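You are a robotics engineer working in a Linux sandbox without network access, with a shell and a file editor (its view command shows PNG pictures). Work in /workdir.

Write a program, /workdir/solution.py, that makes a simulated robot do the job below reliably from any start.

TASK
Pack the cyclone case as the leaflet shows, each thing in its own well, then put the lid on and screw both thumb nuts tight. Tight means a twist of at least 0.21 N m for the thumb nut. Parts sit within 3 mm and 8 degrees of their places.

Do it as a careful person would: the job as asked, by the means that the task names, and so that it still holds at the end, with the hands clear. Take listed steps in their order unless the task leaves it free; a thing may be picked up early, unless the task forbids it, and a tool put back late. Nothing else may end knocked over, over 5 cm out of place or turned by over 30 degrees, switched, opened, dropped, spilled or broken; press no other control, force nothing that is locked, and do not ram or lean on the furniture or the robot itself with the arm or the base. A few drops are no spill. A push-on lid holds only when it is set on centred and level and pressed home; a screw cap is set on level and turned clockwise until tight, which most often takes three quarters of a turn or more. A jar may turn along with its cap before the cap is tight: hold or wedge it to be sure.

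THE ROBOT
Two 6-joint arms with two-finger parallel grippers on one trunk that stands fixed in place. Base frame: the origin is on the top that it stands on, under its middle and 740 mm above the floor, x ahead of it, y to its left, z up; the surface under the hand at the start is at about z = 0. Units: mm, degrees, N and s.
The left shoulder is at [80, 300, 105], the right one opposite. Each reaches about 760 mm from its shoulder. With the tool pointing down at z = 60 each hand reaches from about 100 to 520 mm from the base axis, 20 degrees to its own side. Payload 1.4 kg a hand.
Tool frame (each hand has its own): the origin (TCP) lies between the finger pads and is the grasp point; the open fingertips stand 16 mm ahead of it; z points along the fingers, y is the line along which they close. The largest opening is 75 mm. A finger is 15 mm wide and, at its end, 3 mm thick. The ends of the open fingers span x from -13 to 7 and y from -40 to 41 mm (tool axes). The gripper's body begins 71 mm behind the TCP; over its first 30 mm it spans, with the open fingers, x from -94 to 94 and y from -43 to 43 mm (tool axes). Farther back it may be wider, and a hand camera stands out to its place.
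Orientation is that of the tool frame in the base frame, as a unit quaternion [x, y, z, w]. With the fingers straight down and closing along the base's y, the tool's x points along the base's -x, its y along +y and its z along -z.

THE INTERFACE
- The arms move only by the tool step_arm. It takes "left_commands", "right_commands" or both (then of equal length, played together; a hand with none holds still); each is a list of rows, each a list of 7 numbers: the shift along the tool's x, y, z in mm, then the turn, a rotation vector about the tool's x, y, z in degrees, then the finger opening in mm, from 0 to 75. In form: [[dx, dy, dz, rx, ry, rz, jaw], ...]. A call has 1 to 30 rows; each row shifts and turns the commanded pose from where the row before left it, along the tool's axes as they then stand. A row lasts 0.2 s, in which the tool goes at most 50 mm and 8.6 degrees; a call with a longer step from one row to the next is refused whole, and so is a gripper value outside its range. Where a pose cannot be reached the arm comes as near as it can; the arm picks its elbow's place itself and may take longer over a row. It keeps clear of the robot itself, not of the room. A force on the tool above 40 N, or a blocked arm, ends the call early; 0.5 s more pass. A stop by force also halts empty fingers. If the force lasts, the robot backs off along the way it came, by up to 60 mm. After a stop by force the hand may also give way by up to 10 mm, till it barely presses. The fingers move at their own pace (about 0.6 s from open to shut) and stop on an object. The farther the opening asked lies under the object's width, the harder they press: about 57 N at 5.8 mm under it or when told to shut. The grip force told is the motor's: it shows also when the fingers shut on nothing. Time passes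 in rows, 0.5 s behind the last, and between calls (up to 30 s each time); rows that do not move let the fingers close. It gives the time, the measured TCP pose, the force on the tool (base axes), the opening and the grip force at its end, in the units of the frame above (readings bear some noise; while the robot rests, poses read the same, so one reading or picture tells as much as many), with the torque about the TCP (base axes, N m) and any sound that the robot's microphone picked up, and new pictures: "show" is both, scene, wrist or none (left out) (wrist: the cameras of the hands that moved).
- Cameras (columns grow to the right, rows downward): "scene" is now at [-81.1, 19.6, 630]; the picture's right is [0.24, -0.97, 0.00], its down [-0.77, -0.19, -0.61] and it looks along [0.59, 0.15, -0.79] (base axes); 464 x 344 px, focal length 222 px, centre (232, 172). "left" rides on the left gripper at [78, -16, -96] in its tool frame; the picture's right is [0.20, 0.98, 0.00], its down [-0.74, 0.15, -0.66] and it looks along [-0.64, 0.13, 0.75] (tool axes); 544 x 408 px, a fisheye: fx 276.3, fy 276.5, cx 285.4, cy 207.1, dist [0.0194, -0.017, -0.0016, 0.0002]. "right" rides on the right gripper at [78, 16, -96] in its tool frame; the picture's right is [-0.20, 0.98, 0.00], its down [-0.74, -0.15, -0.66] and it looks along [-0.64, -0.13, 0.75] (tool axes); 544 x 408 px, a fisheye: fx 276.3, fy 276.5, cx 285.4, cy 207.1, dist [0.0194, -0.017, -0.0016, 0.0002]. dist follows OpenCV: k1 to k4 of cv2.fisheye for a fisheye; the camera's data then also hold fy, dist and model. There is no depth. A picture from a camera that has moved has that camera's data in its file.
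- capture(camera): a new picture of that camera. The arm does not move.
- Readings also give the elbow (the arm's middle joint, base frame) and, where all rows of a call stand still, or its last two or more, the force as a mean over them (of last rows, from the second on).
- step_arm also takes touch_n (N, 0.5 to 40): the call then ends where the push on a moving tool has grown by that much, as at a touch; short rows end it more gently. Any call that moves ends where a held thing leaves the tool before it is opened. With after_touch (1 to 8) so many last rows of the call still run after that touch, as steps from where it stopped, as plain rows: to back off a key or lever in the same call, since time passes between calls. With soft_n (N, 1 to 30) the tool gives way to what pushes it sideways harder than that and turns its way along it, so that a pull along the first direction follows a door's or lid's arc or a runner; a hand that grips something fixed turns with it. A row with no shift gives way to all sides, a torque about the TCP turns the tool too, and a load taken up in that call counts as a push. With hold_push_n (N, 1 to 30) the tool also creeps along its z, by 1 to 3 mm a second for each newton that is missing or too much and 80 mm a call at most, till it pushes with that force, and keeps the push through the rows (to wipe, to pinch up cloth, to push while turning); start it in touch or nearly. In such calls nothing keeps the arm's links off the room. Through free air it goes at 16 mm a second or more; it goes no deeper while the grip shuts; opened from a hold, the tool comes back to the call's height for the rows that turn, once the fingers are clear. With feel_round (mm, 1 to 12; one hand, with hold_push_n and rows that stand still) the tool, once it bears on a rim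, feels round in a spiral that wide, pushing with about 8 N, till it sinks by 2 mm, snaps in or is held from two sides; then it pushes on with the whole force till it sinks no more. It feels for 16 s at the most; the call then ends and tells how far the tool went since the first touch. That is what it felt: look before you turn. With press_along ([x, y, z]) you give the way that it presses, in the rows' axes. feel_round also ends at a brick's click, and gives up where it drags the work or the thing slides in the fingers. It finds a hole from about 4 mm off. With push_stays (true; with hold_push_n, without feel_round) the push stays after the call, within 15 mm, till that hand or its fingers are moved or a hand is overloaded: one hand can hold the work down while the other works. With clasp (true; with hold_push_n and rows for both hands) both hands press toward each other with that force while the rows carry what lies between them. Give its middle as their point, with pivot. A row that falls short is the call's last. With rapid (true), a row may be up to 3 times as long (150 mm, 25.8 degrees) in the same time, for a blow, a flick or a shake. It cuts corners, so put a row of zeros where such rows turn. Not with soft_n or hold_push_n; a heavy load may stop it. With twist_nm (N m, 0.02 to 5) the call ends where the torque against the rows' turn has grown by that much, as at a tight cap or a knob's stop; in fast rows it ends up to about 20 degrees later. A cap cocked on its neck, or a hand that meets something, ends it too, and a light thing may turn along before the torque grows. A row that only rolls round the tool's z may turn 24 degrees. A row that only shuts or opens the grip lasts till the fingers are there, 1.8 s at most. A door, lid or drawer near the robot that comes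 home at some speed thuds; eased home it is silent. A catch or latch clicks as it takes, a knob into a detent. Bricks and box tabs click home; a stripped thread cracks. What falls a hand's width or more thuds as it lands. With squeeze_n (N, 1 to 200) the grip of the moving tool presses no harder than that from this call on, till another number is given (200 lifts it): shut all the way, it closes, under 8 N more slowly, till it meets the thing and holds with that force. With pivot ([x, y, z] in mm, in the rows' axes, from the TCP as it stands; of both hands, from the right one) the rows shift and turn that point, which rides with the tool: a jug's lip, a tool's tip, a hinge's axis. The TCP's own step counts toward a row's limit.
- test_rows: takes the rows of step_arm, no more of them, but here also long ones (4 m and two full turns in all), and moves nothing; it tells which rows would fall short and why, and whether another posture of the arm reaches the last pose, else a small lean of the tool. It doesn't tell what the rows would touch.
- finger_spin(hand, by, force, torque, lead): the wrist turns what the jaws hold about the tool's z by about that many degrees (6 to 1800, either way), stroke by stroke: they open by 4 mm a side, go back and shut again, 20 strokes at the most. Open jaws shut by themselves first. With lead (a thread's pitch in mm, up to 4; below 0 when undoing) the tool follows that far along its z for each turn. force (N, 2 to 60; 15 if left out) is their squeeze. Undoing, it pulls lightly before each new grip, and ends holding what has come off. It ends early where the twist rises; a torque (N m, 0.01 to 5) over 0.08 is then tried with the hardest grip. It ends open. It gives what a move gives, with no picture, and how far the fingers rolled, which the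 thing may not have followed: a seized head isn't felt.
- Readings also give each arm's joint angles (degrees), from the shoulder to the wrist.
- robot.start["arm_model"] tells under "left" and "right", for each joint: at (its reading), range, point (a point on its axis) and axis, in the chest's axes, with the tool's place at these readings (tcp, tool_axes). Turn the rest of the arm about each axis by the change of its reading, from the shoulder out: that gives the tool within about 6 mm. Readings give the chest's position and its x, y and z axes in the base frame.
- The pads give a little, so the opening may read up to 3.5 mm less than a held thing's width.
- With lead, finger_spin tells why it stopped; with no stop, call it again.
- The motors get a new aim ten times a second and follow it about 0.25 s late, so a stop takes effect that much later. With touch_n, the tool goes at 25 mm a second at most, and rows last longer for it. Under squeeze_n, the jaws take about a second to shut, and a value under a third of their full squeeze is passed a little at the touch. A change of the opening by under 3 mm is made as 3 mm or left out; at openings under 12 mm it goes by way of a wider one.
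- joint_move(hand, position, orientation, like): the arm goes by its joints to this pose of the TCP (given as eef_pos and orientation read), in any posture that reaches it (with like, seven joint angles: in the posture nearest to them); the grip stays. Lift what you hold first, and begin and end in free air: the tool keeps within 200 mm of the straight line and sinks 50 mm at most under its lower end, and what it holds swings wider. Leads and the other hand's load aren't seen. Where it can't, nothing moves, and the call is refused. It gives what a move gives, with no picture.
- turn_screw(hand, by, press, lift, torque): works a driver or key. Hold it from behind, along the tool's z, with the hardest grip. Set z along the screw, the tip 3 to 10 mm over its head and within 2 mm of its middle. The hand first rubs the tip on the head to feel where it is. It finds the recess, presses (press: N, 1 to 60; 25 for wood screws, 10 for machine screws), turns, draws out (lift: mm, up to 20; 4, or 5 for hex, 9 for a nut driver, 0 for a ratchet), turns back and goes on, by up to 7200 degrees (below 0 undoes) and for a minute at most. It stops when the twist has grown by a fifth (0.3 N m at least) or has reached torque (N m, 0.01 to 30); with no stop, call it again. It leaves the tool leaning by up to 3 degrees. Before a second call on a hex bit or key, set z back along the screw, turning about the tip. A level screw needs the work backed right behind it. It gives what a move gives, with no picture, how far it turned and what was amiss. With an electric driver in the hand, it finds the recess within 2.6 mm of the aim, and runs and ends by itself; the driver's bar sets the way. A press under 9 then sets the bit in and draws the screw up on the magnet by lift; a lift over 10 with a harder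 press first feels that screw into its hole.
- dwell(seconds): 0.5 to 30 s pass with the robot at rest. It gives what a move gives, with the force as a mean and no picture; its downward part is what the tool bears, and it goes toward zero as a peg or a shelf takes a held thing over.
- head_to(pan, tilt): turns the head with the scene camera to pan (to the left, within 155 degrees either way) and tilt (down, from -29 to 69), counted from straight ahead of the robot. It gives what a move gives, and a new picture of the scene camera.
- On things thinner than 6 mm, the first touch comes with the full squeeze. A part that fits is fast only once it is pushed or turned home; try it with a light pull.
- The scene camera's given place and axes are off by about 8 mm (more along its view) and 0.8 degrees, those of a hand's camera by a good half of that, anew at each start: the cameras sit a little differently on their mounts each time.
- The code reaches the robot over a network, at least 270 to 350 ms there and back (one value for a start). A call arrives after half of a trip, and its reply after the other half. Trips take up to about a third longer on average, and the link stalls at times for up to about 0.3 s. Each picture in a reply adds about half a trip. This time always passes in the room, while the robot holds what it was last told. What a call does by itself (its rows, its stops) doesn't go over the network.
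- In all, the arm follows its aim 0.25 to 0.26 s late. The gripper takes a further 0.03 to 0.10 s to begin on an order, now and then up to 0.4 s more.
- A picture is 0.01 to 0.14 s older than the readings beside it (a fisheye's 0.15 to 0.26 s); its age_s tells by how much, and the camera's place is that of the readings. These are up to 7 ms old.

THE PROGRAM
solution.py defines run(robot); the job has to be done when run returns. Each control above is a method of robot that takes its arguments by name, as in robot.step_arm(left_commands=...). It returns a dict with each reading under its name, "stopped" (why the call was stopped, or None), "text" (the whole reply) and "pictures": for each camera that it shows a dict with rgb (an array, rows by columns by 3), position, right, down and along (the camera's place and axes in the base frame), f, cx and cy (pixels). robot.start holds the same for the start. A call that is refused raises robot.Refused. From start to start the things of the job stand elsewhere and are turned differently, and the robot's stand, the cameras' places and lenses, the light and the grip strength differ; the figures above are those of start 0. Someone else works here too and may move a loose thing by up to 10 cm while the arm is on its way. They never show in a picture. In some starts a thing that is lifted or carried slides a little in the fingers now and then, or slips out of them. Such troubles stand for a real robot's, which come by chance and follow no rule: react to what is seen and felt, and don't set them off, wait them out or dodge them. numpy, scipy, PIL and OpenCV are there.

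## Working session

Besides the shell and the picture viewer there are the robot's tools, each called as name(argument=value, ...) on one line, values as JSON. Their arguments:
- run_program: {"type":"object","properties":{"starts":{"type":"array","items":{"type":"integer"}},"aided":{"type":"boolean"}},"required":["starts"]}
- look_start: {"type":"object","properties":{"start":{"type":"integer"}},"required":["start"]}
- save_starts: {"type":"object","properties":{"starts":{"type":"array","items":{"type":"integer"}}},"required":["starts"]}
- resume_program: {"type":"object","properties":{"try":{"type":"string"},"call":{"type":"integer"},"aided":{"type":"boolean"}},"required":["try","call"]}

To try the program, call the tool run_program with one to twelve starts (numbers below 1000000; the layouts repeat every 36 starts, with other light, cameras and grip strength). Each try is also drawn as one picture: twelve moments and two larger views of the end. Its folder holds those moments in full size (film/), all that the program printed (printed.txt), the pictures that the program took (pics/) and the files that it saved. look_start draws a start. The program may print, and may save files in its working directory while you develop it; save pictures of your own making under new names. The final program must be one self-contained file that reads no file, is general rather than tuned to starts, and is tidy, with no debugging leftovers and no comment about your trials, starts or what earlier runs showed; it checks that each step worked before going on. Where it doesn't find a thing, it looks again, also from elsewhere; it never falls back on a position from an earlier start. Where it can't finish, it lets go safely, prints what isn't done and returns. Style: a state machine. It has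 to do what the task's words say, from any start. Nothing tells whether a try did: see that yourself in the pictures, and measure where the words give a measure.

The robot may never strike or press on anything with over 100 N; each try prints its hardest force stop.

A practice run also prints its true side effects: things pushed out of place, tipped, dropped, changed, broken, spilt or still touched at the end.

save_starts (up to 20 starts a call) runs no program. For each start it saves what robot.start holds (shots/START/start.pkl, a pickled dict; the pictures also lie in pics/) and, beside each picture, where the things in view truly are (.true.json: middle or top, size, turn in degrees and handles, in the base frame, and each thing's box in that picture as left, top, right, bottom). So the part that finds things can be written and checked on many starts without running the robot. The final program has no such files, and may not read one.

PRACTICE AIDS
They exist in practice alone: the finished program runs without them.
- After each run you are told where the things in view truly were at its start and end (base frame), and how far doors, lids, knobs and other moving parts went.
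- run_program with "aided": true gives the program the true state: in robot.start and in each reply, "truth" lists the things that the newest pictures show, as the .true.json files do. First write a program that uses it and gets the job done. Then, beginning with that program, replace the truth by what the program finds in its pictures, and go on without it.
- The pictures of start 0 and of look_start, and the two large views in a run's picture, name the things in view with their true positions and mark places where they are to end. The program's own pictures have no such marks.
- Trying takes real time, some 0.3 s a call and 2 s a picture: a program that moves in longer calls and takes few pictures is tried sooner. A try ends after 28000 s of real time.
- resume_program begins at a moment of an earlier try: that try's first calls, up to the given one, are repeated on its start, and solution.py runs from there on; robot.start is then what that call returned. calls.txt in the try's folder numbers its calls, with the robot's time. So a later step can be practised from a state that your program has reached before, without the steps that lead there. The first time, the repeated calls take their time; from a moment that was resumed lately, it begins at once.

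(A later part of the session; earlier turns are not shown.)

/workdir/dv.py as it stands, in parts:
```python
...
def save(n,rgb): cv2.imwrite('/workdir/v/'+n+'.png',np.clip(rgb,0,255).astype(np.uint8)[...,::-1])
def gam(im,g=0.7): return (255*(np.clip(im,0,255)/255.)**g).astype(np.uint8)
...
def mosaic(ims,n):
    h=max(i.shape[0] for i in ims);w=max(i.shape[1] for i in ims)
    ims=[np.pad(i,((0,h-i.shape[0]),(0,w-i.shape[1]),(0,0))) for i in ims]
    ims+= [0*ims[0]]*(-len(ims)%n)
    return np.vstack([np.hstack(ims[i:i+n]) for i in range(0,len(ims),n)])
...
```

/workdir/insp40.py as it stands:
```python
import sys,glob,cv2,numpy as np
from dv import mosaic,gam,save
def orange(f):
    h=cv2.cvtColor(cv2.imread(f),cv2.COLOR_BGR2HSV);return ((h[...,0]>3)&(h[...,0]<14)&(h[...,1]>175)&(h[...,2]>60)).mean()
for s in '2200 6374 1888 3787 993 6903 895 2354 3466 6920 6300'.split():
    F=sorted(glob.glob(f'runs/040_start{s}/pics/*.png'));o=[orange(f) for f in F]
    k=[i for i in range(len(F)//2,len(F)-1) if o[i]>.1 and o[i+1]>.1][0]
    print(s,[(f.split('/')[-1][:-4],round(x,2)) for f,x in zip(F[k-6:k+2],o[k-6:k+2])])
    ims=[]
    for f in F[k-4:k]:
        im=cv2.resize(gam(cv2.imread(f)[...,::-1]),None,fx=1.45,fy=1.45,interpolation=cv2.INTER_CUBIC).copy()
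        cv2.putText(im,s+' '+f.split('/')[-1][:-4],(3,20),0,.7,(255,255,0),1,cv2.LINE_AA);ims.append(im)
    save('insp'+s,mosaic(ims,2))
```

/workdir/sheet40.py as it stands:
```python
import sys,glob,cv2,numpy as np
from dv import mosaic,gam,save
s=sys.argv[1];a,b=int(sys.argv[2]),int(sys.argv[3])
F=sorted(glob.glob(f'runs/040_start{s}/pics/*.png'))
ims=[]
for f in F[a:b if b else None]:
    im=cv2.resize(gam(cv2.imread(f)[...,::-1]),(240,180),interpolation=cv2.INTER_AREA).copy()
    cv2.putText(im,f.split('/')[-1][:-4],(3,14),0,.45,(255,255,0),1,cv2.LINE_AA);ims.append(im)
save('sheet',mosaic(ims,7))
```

View /workdir/v/insp6903.png

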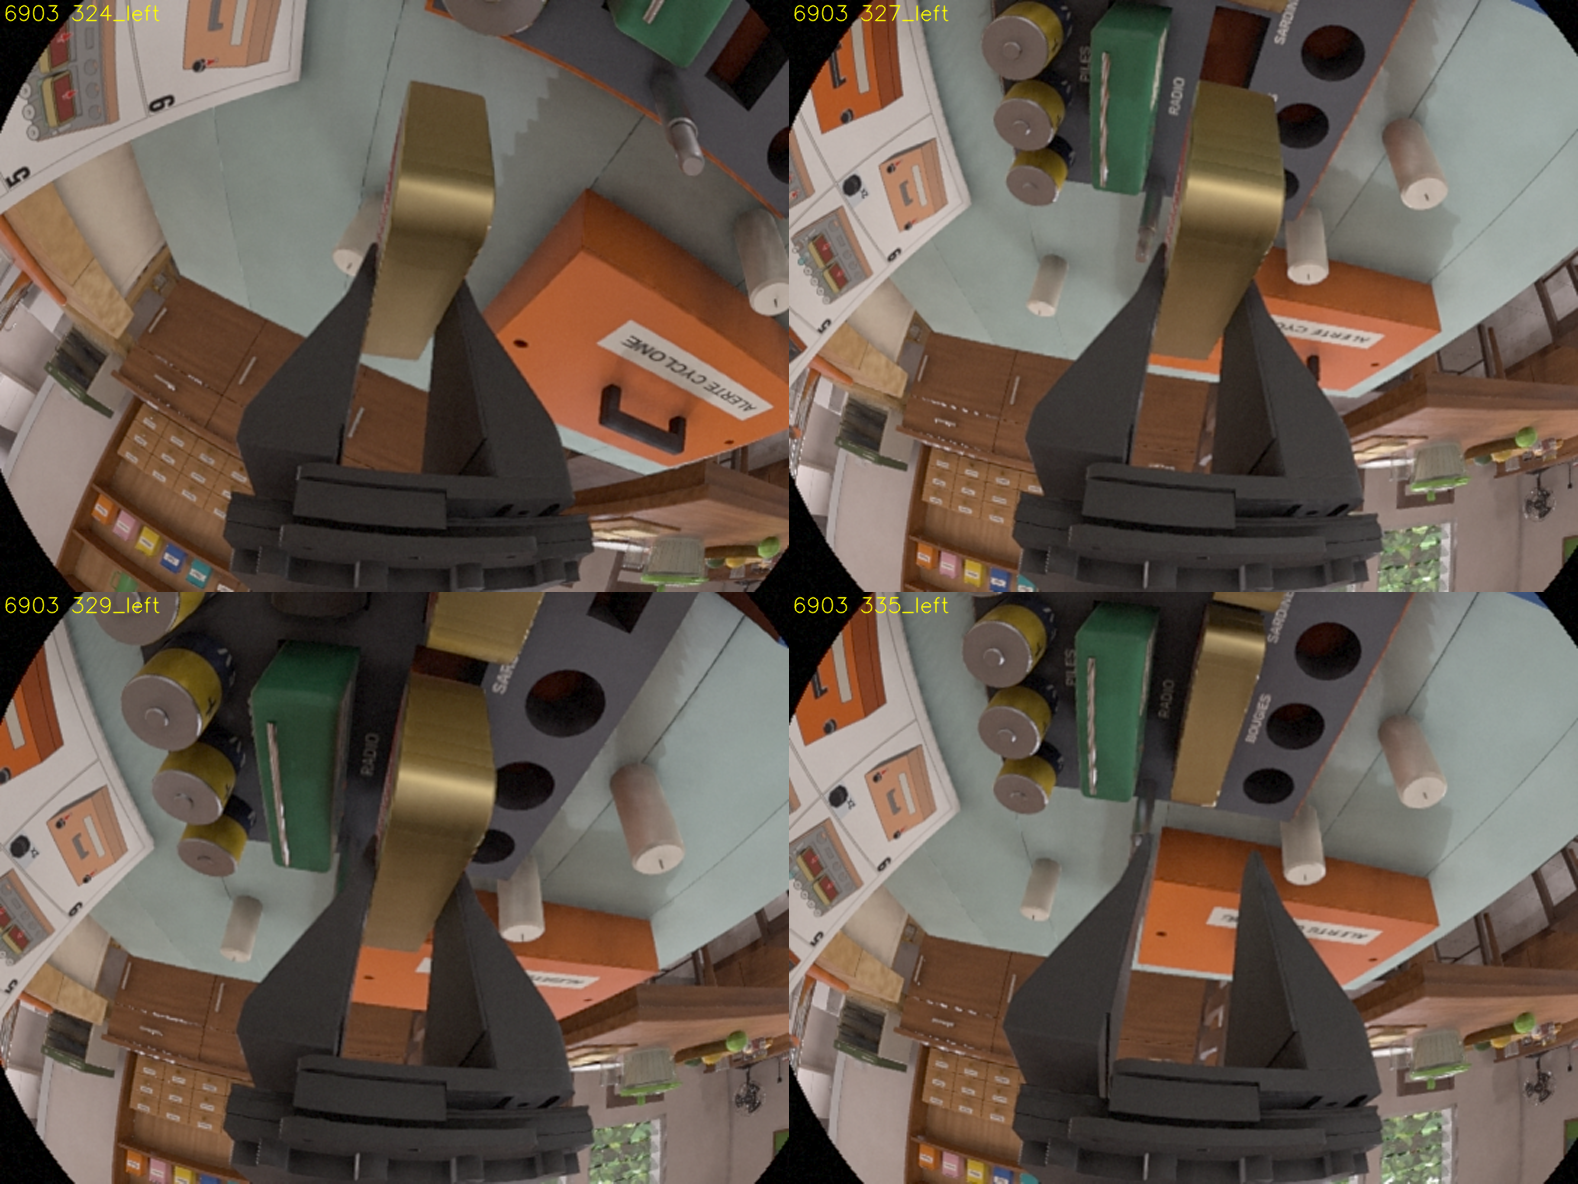

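```bash
cd /workdir; sed -i 's/o\[i\]>.1 and o\[i+1\]>.1/o[i]>.22 and o[i+1]>.25/; s/F\[k-4:k\]/F[k-5:k+1]/; s/mosaic(ims,2)/mosaic(ims,3)/; s/fx=1.45,fy=1.45/fx=1.15,fy=1.15/' insp40.py; python3 insp40.py | sed 's/np.float64//g' | cut -c1-220
```

```text
2200 [('467_left', (0.02)), ('471_left', (0.02)), ('479_left', (0.03)), ('481_left', (0.06)), ('483_left', (0.03)), ('485_left', (0.2)), ('488_left', (0.29)), ('493_left', (0.35))]
6374 [('478_left', (0.02)), ('485_left', (0.02)), ('493_left', (0.02)), ('495_left', (0.02)), ('497_left', (0.03)), ('500_left', (0.13)), ('502_left', (0.23)), ('509_left', (0.31))]
1888 [('446_left', (0.03)), ('453_left', (0.03)), ('461_left', (0.03)), ('463_left', (0.02)), ('465_left', (0.03)), ('467_left', (0.17)), ('469_left', (0.25)), ('476_left', (0.36))]
3787 [('484_left', (0.02)), ('490_left', (0.02)), ('496_left', (0.02)), ('498_left', (0.05)), ('500_left', (0.04)), ('502_left', (0.18)), ('505_left', (0.3)), ('510_left', (0.36))]
993 [('422_right', (0.04)), ('428_right', (0.04)), ('436_right', (0.05)), ('439_left', (0.03)), ('442_left', (0.03)), ('444_left', (0.2)), ('446_left', (0.3)), ('451_left', (0.36))]
6903 [('483_right', (0.04)), ('486_right', (0.03)), ('493_right', (0.03)), ('496_left', (0.04)), ('498_left', (0.03)), ('500_left', (0.2)), ('502_left', (0.29)), ('510_left', (0.33))]
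895 [('568_right', (0.02)), ('578_right', (0.04)), ('584_right', (0.0)), ('587_left', (0.03)), ('589_left', (0.03)), ('591_left', (0.15)), ('593_left', (0.25)), ('599_left', (0.33))]
2354 [('444_left', (0.02)), ('449_left', (0.02)), ('457_left', (0.03)), ('459_left', (0.02)), ('461_left', (0.03)), ('464_left', (0.13)), ('466_left', (0.26)), ('475_left', (0.31))]
3466 [('480_left', (0.03)), ('485_left', (0.03)), ('493_left', (0.03)), ('495_left', (0.02)), ('498_left', (0.03)), ('500_left', (0.19)), ('502_left', (0.27)), ('509_left', (0.33))]
6920 [('505_right', (0.04)), ('512_right', (0.04)), ('520_right', (0.05)), ('523_left', (0.03)), ('525_left', (0.03)), ('527_left', (0.17)), ('529_left', (0.26)), ('538_left', (0.38))]
6300 [('423_left', (0.02)), ('429_left', (0.02)), ('438_left', (0.03)), ('440_left', (0.02)), ('442_left', (0.02)), ('444_left', (0.18)), ('446_left', (0.3)), ('452_left', (0.35))]
```

View /workdir/v/insp6903.png

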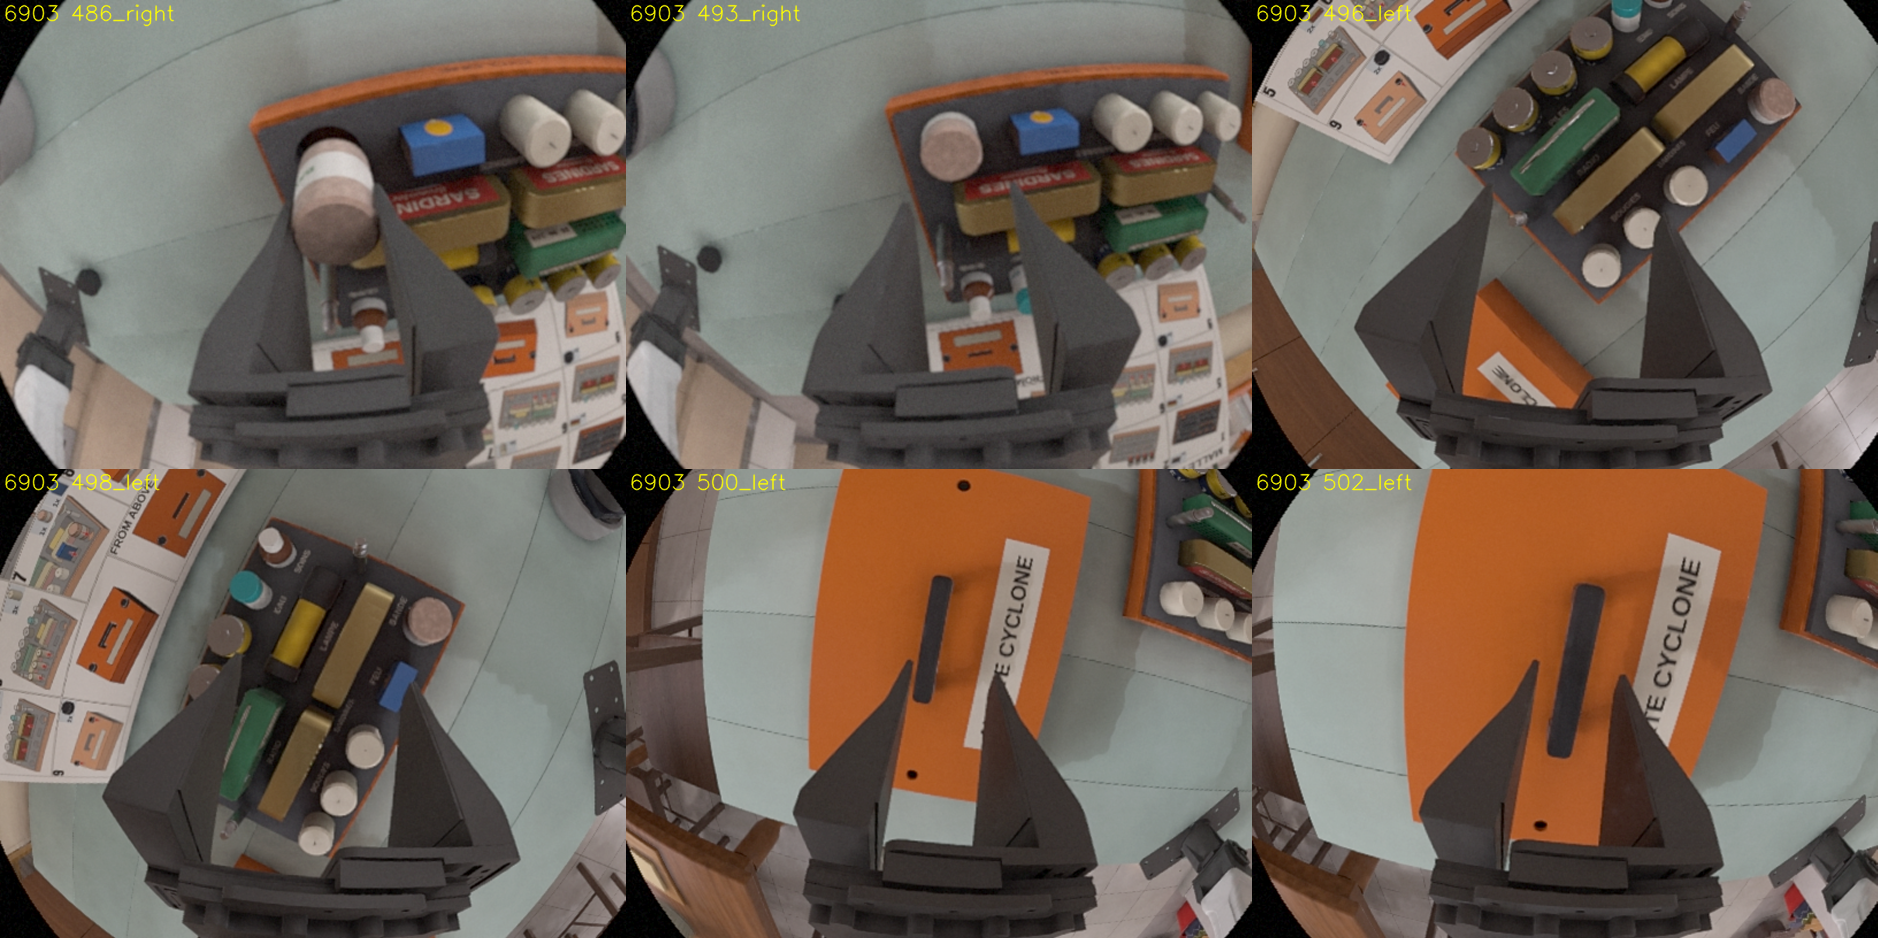

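```bash
cd /workdir; cat > insp41.py <<'E'
import sys,glob,cv2,numpy as np
from dv import mosaic,gam,save
P={'2200':(481,483),'6374':(495,497),'1888':(463,465),'3787':(498,500),'993':(439,442),'895':(587,589),'2354':(459,461),'3466':(495,498),'6920':(523,525),'6300':(440,442)}
K=list(P)
for n in range(5):
    ims=[]
    for s in K[2*n:2*n+2]:
        for k in P[s]:
            im=cv2.resize(gam(cv2.imread(f'runs/040_start{s}/pics/{k}_left.png')[:320,40:510,::-1],.6),None,fx=2,fy=2,interpolation=cv2.INTER_CUBIC).copy()
            cv2.putText(im,f'{s} {k}',(3,20),0,.7,(255,255,0),1,cv2.LINE_AA);ims.append(im)
    save(f'ins{n}',mosaic(ims,2))
E
python3 insp41.py
```

```text
(no output)
```

View /workdir/v/ins0.png

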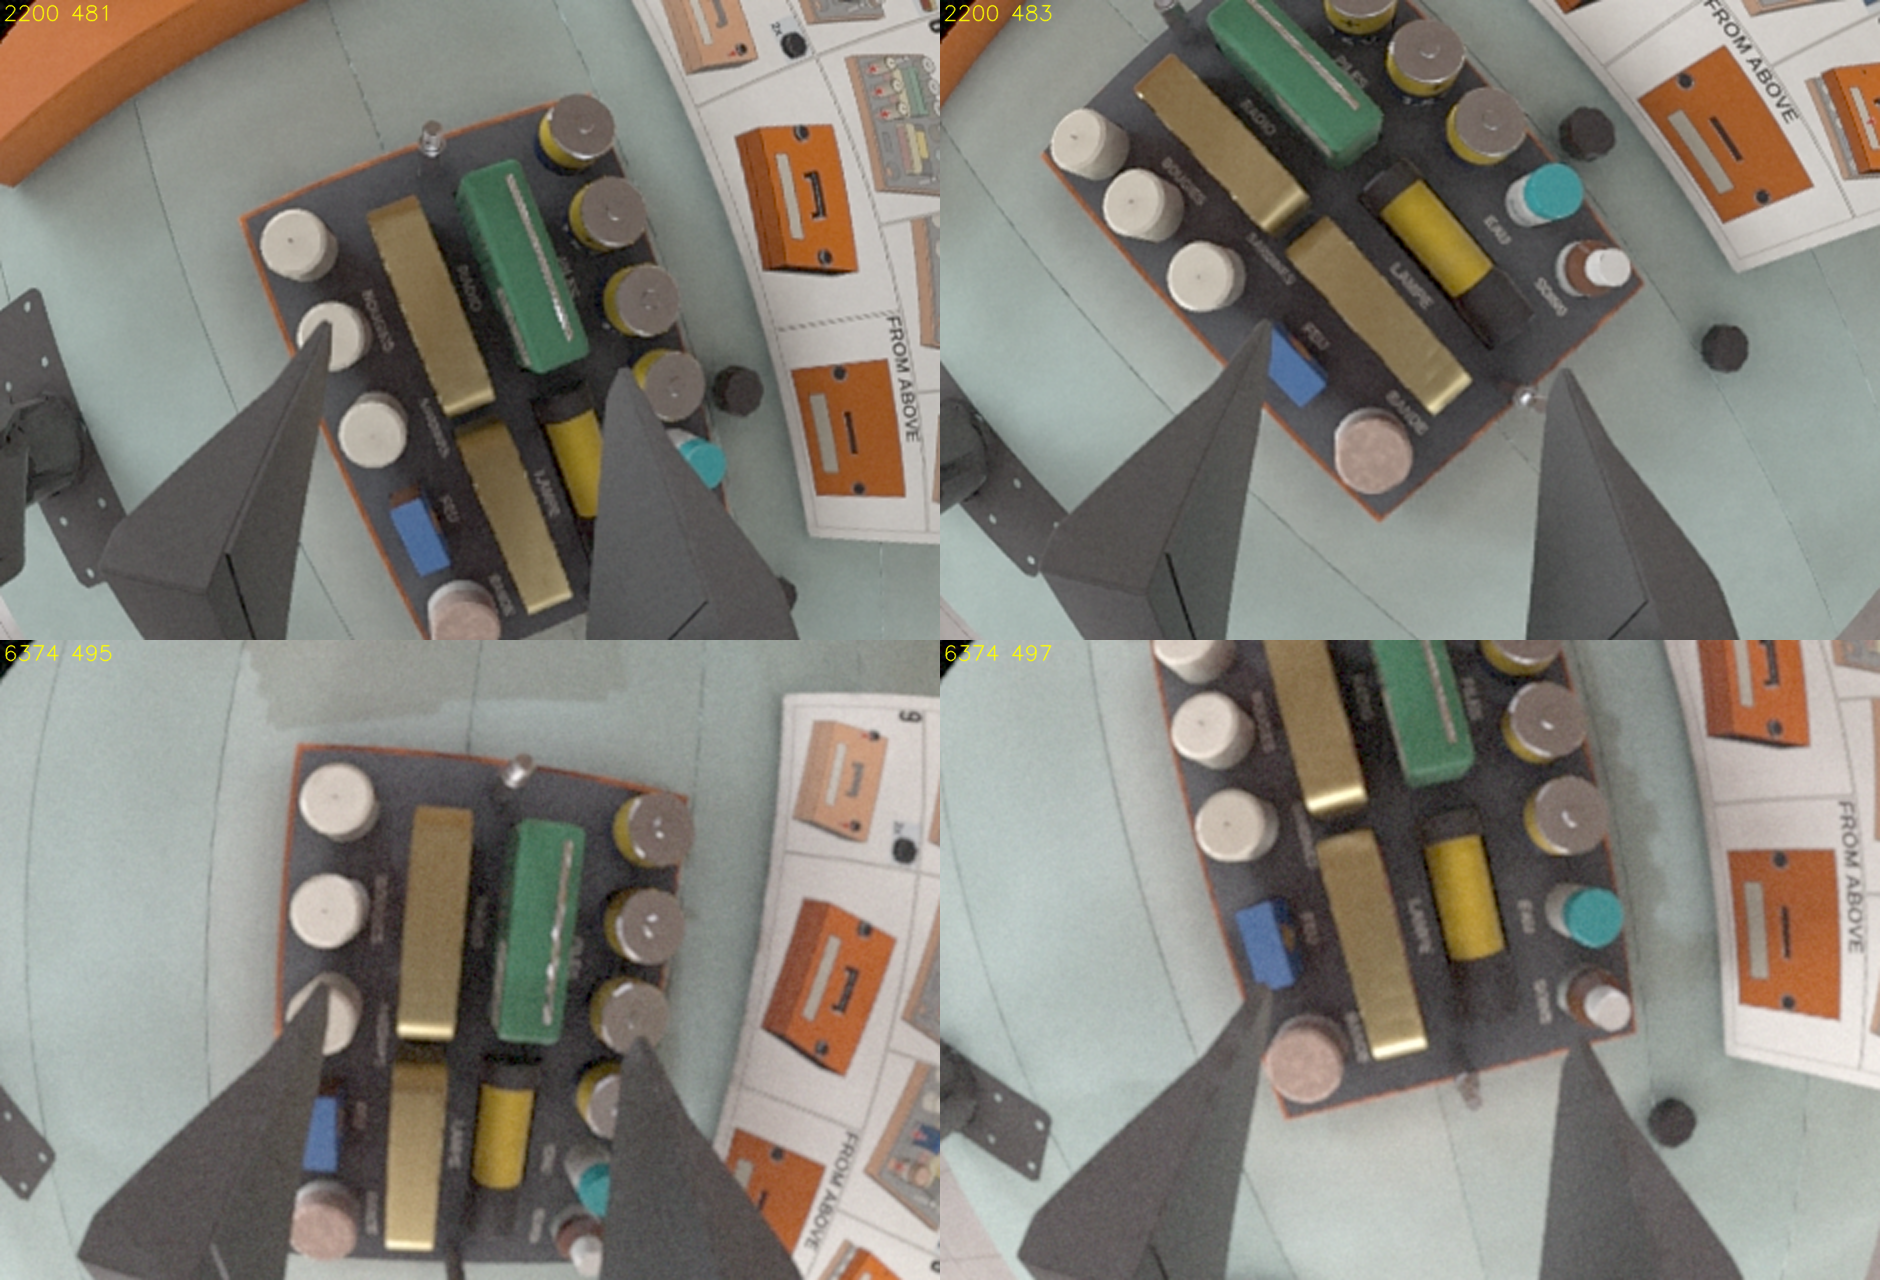

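View /workdir/v/ins1.png

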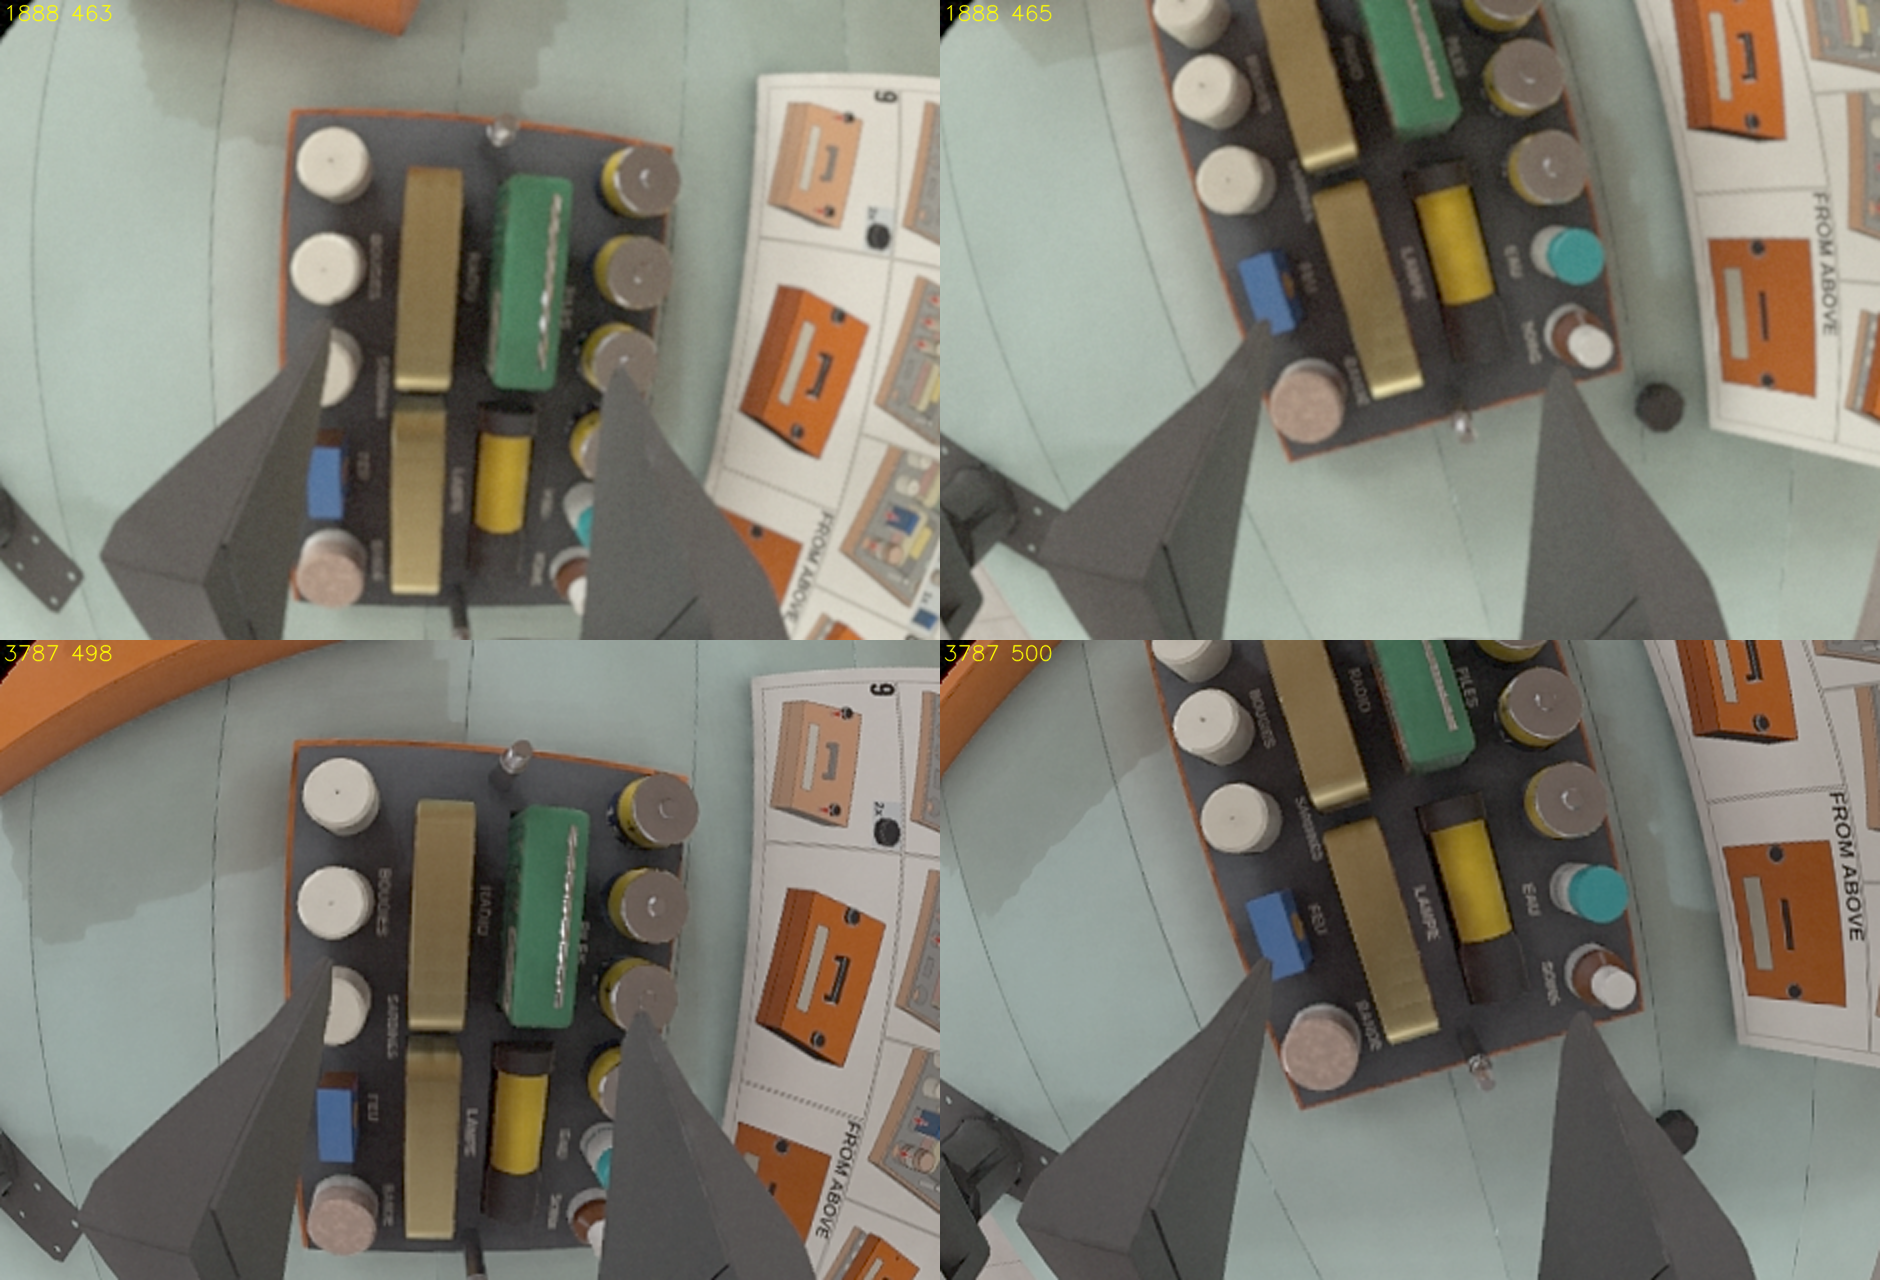

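View /workdir/v/ins2.png

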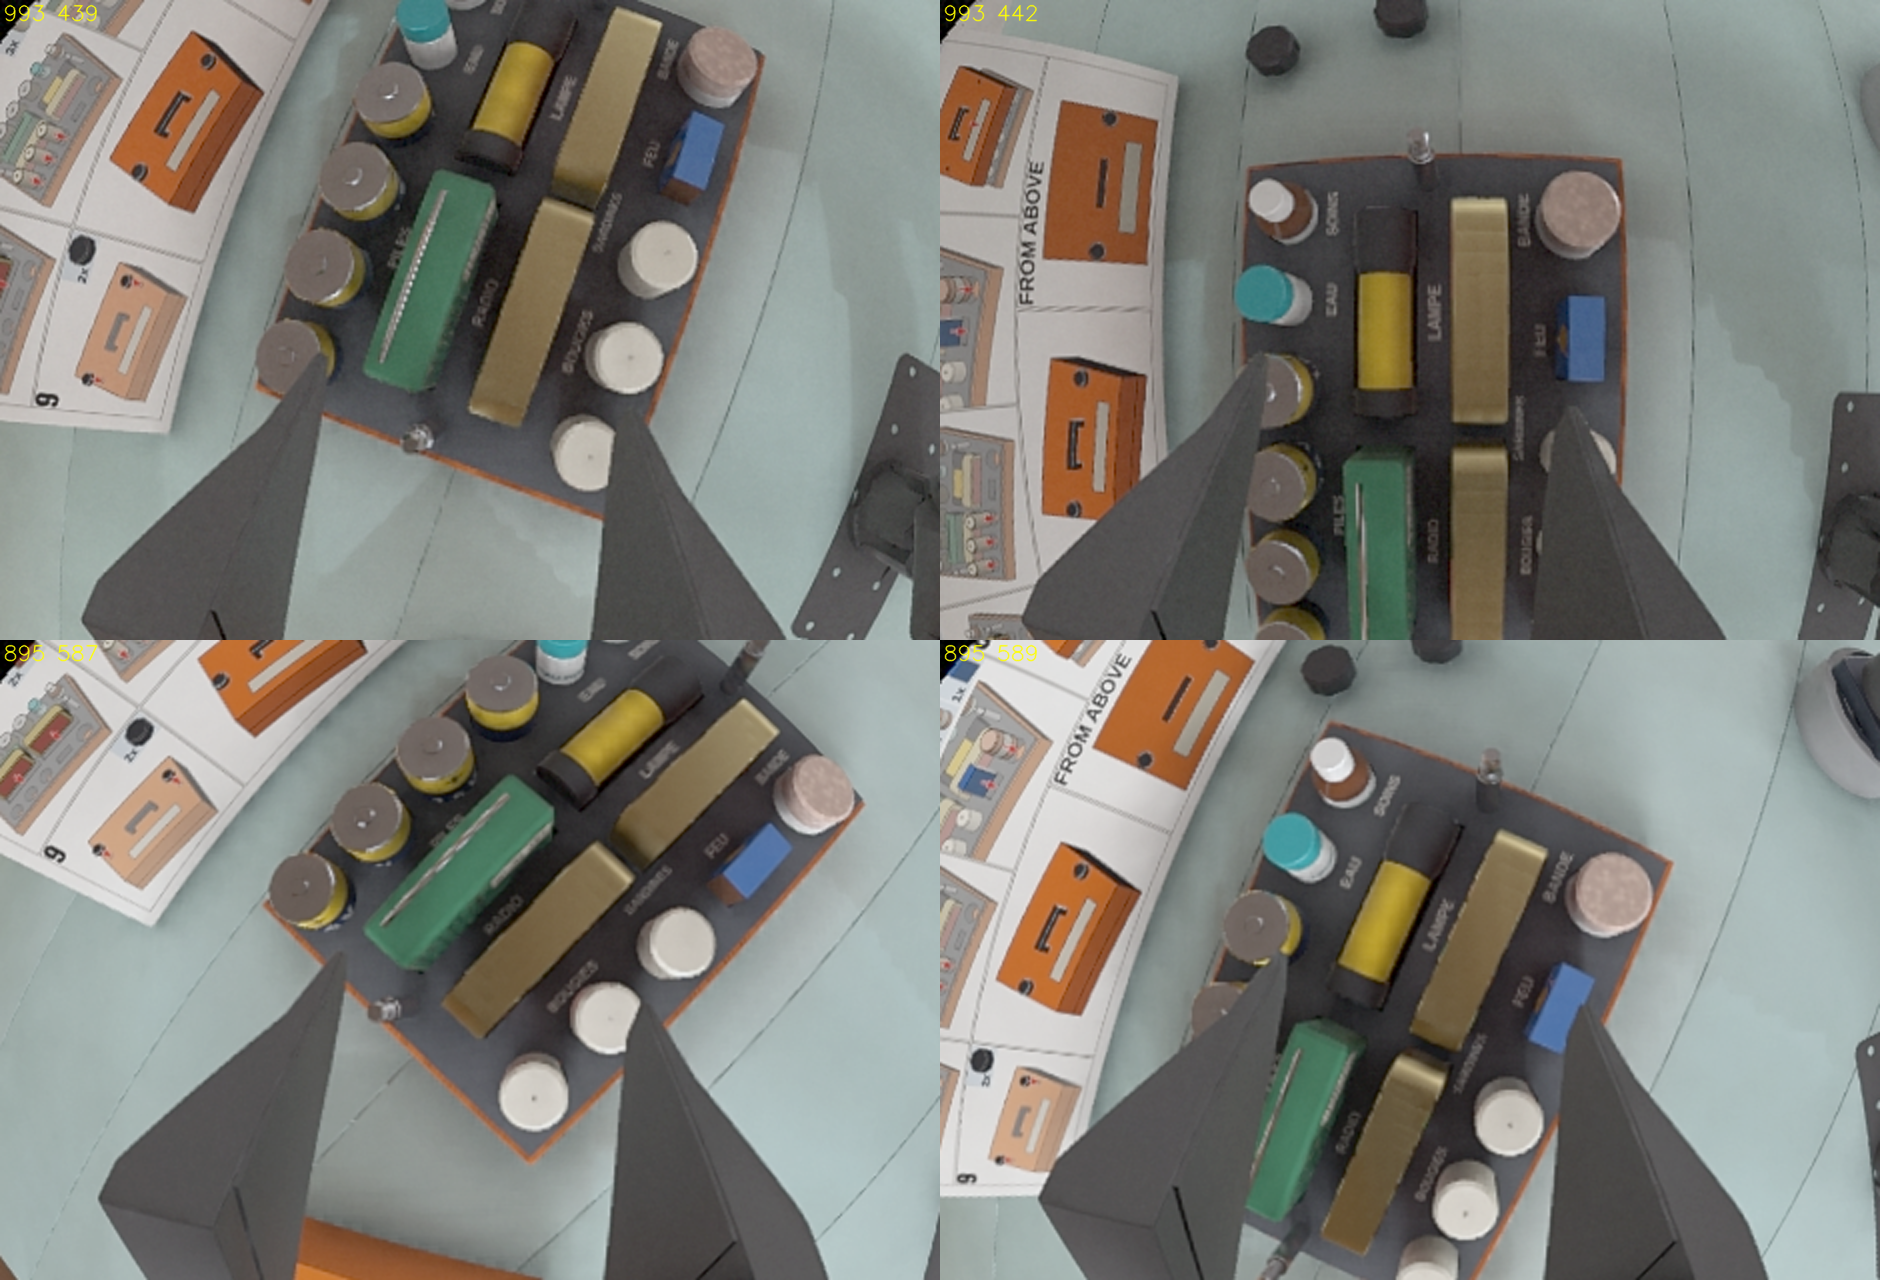

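View /workdir/v/ins3.png

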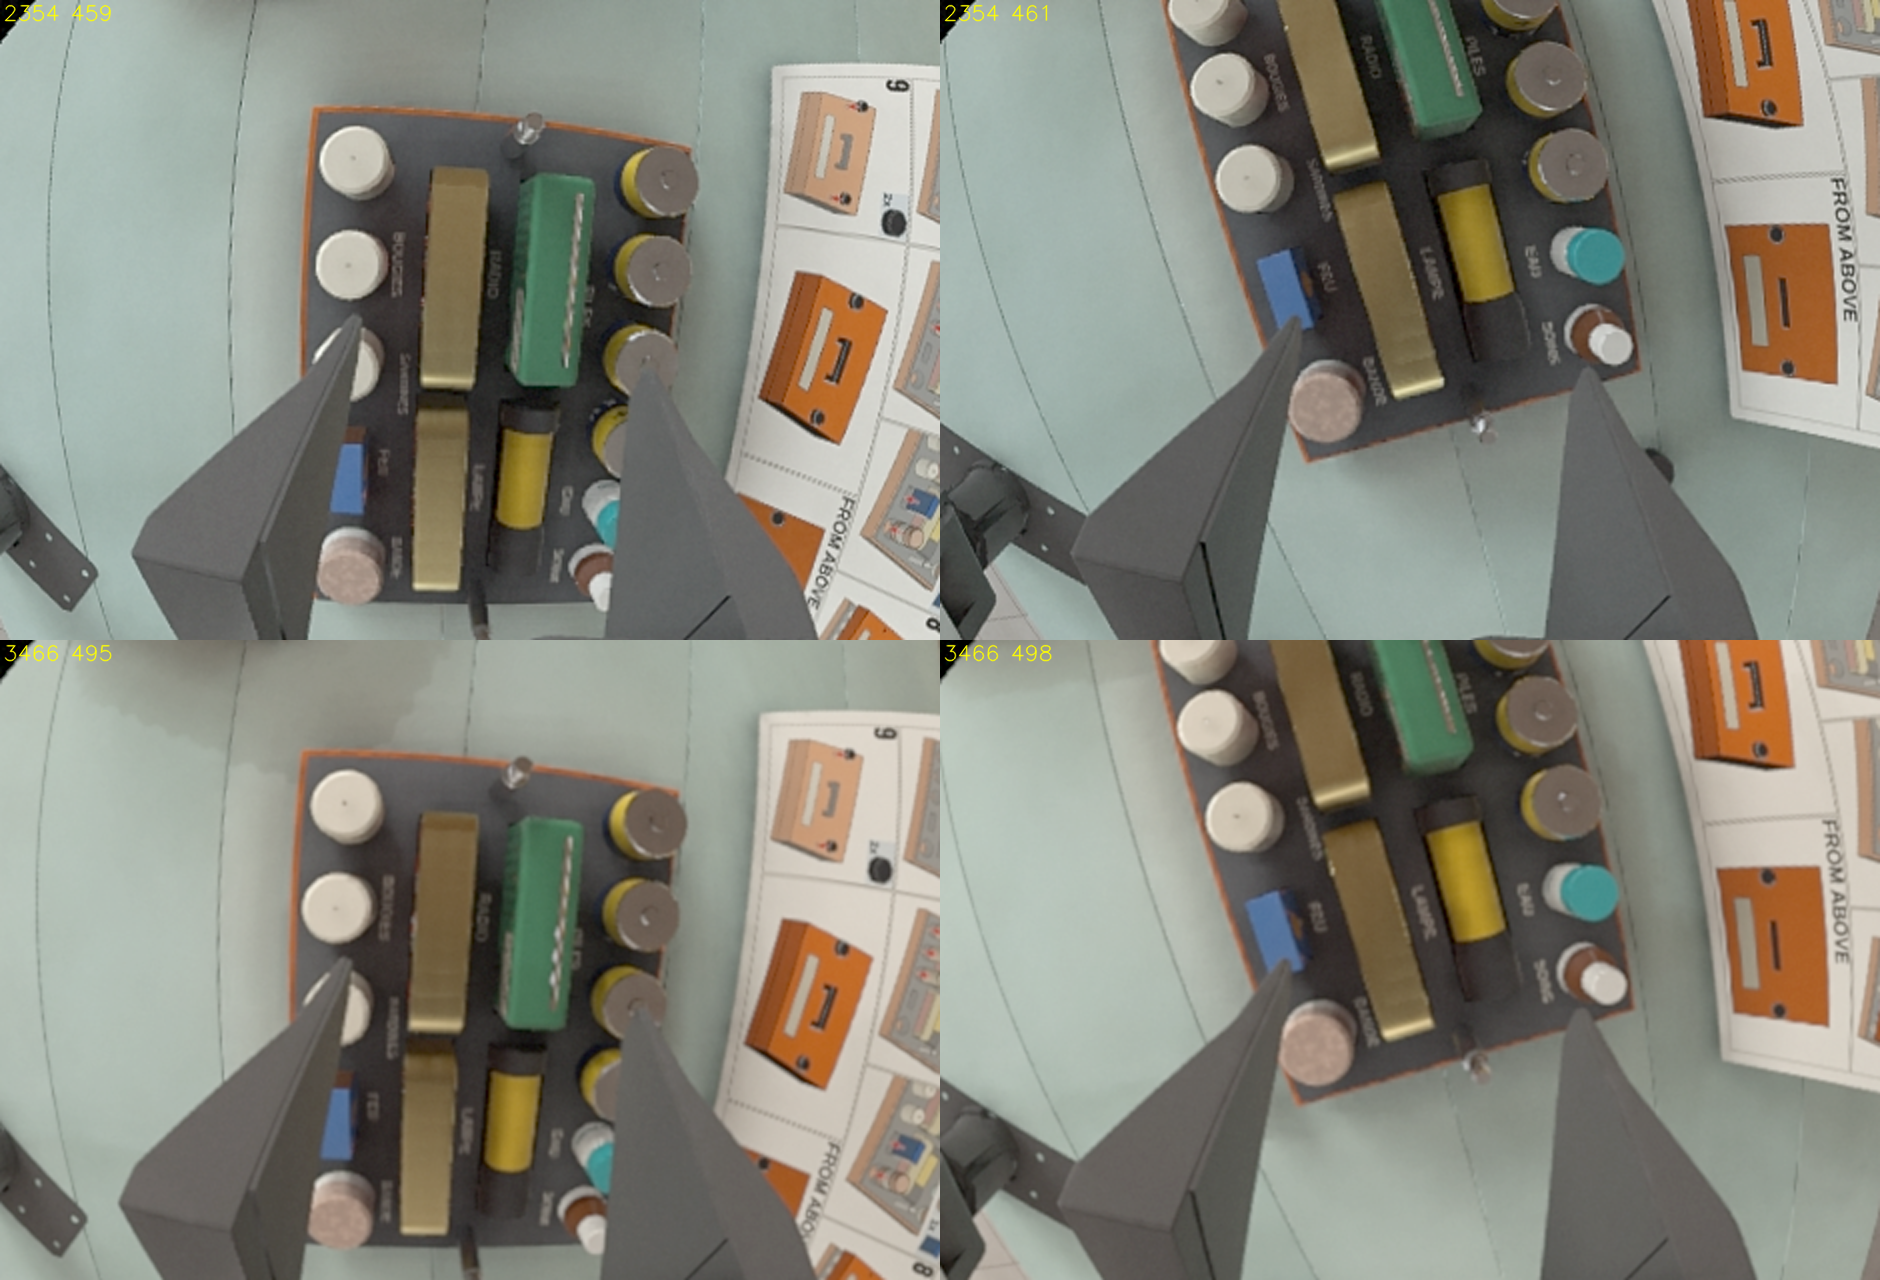

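View /workdir/v/ins4.png

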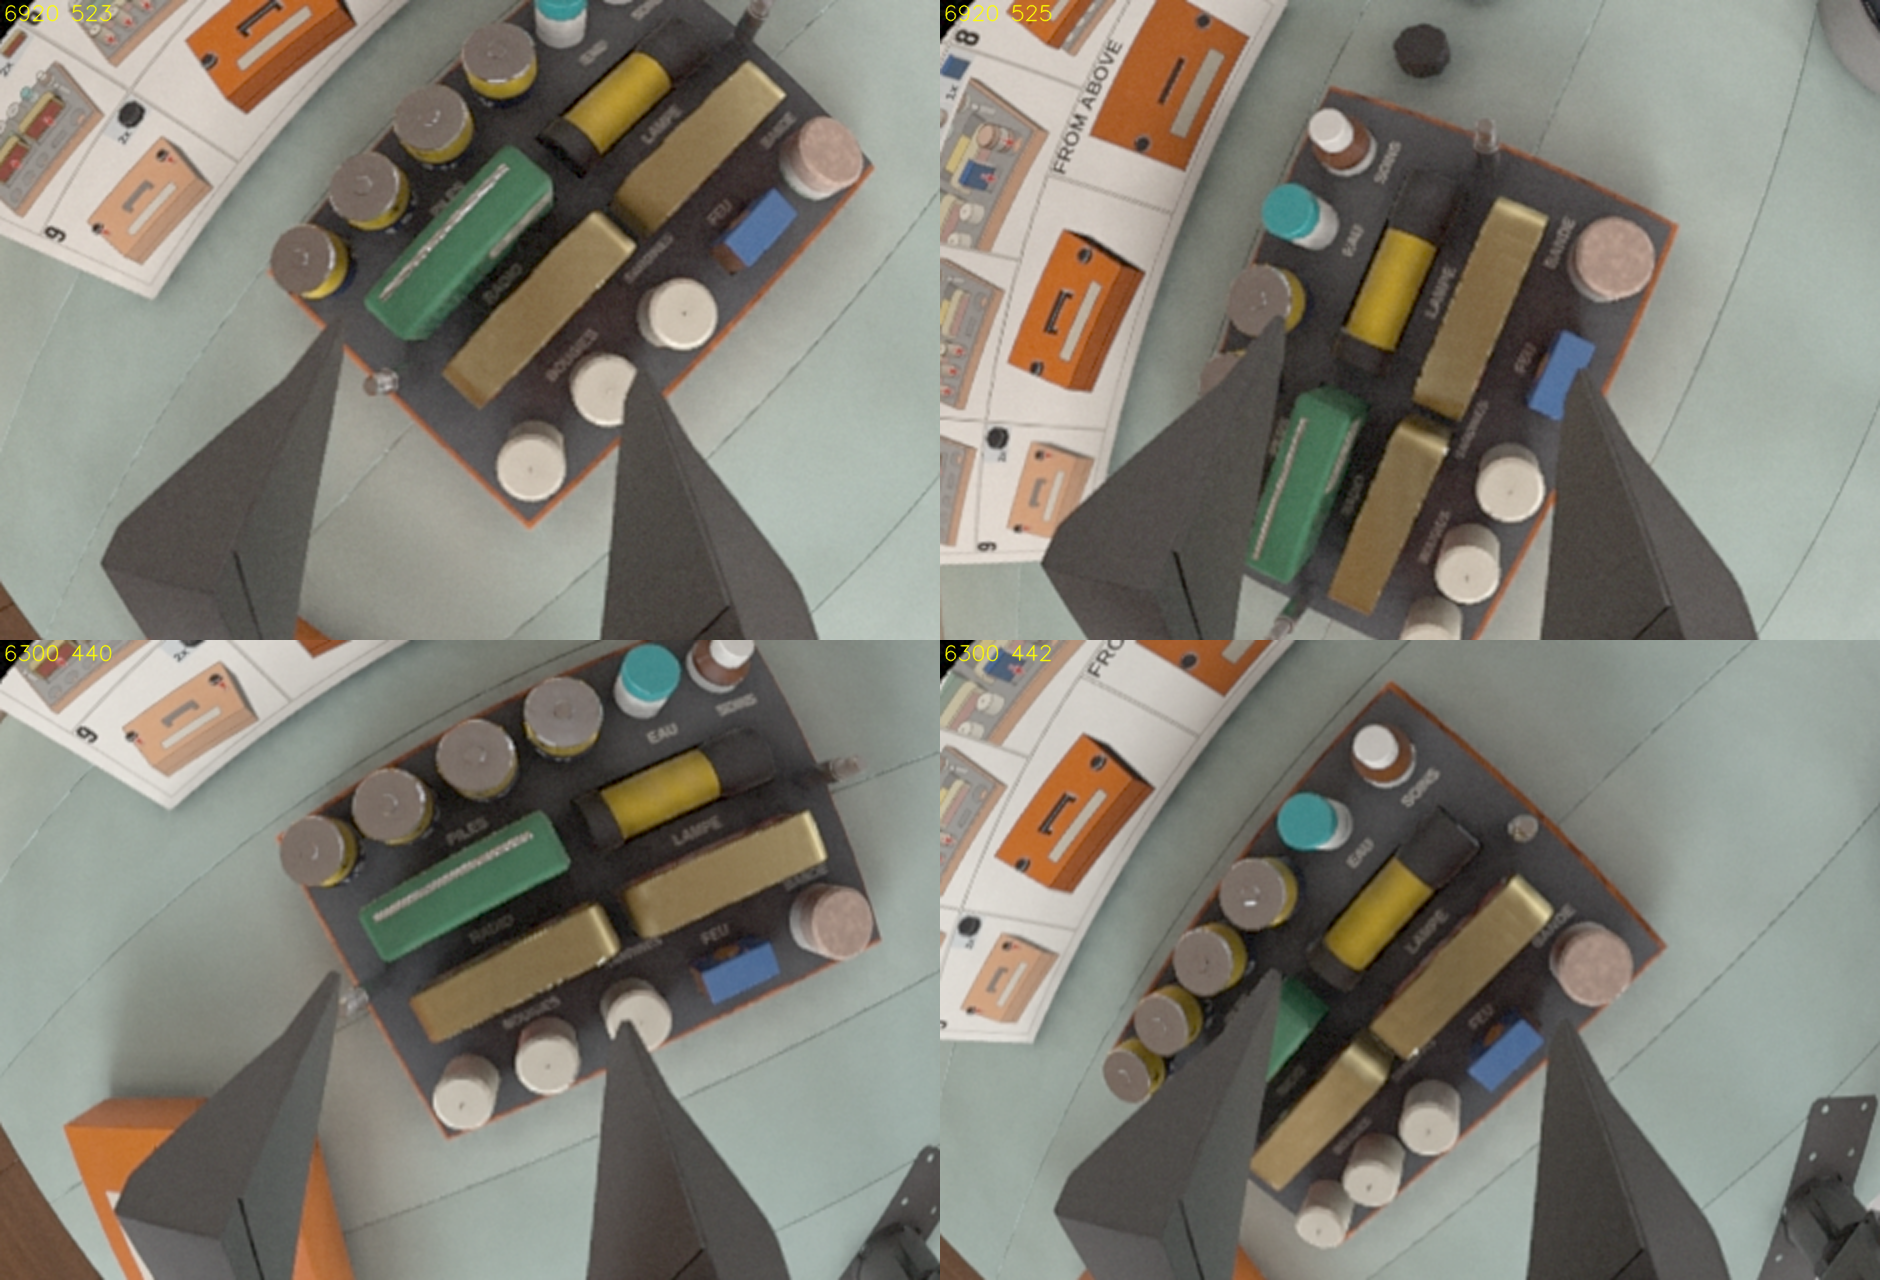

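```bash
cd /workdir; cat runs/040_start895/printed.txt | cut -c1-200; python3 sheet40.py 895 62 118
```

```text
carry: stopped in row 4 (left hand): the held thing left the tool; the commanded pose is now the measured one
approach: the hand didn't get to the tin
fit: the matchbox doesn't go into its seat
inspect: out of reach
The case is packed and closed.
```

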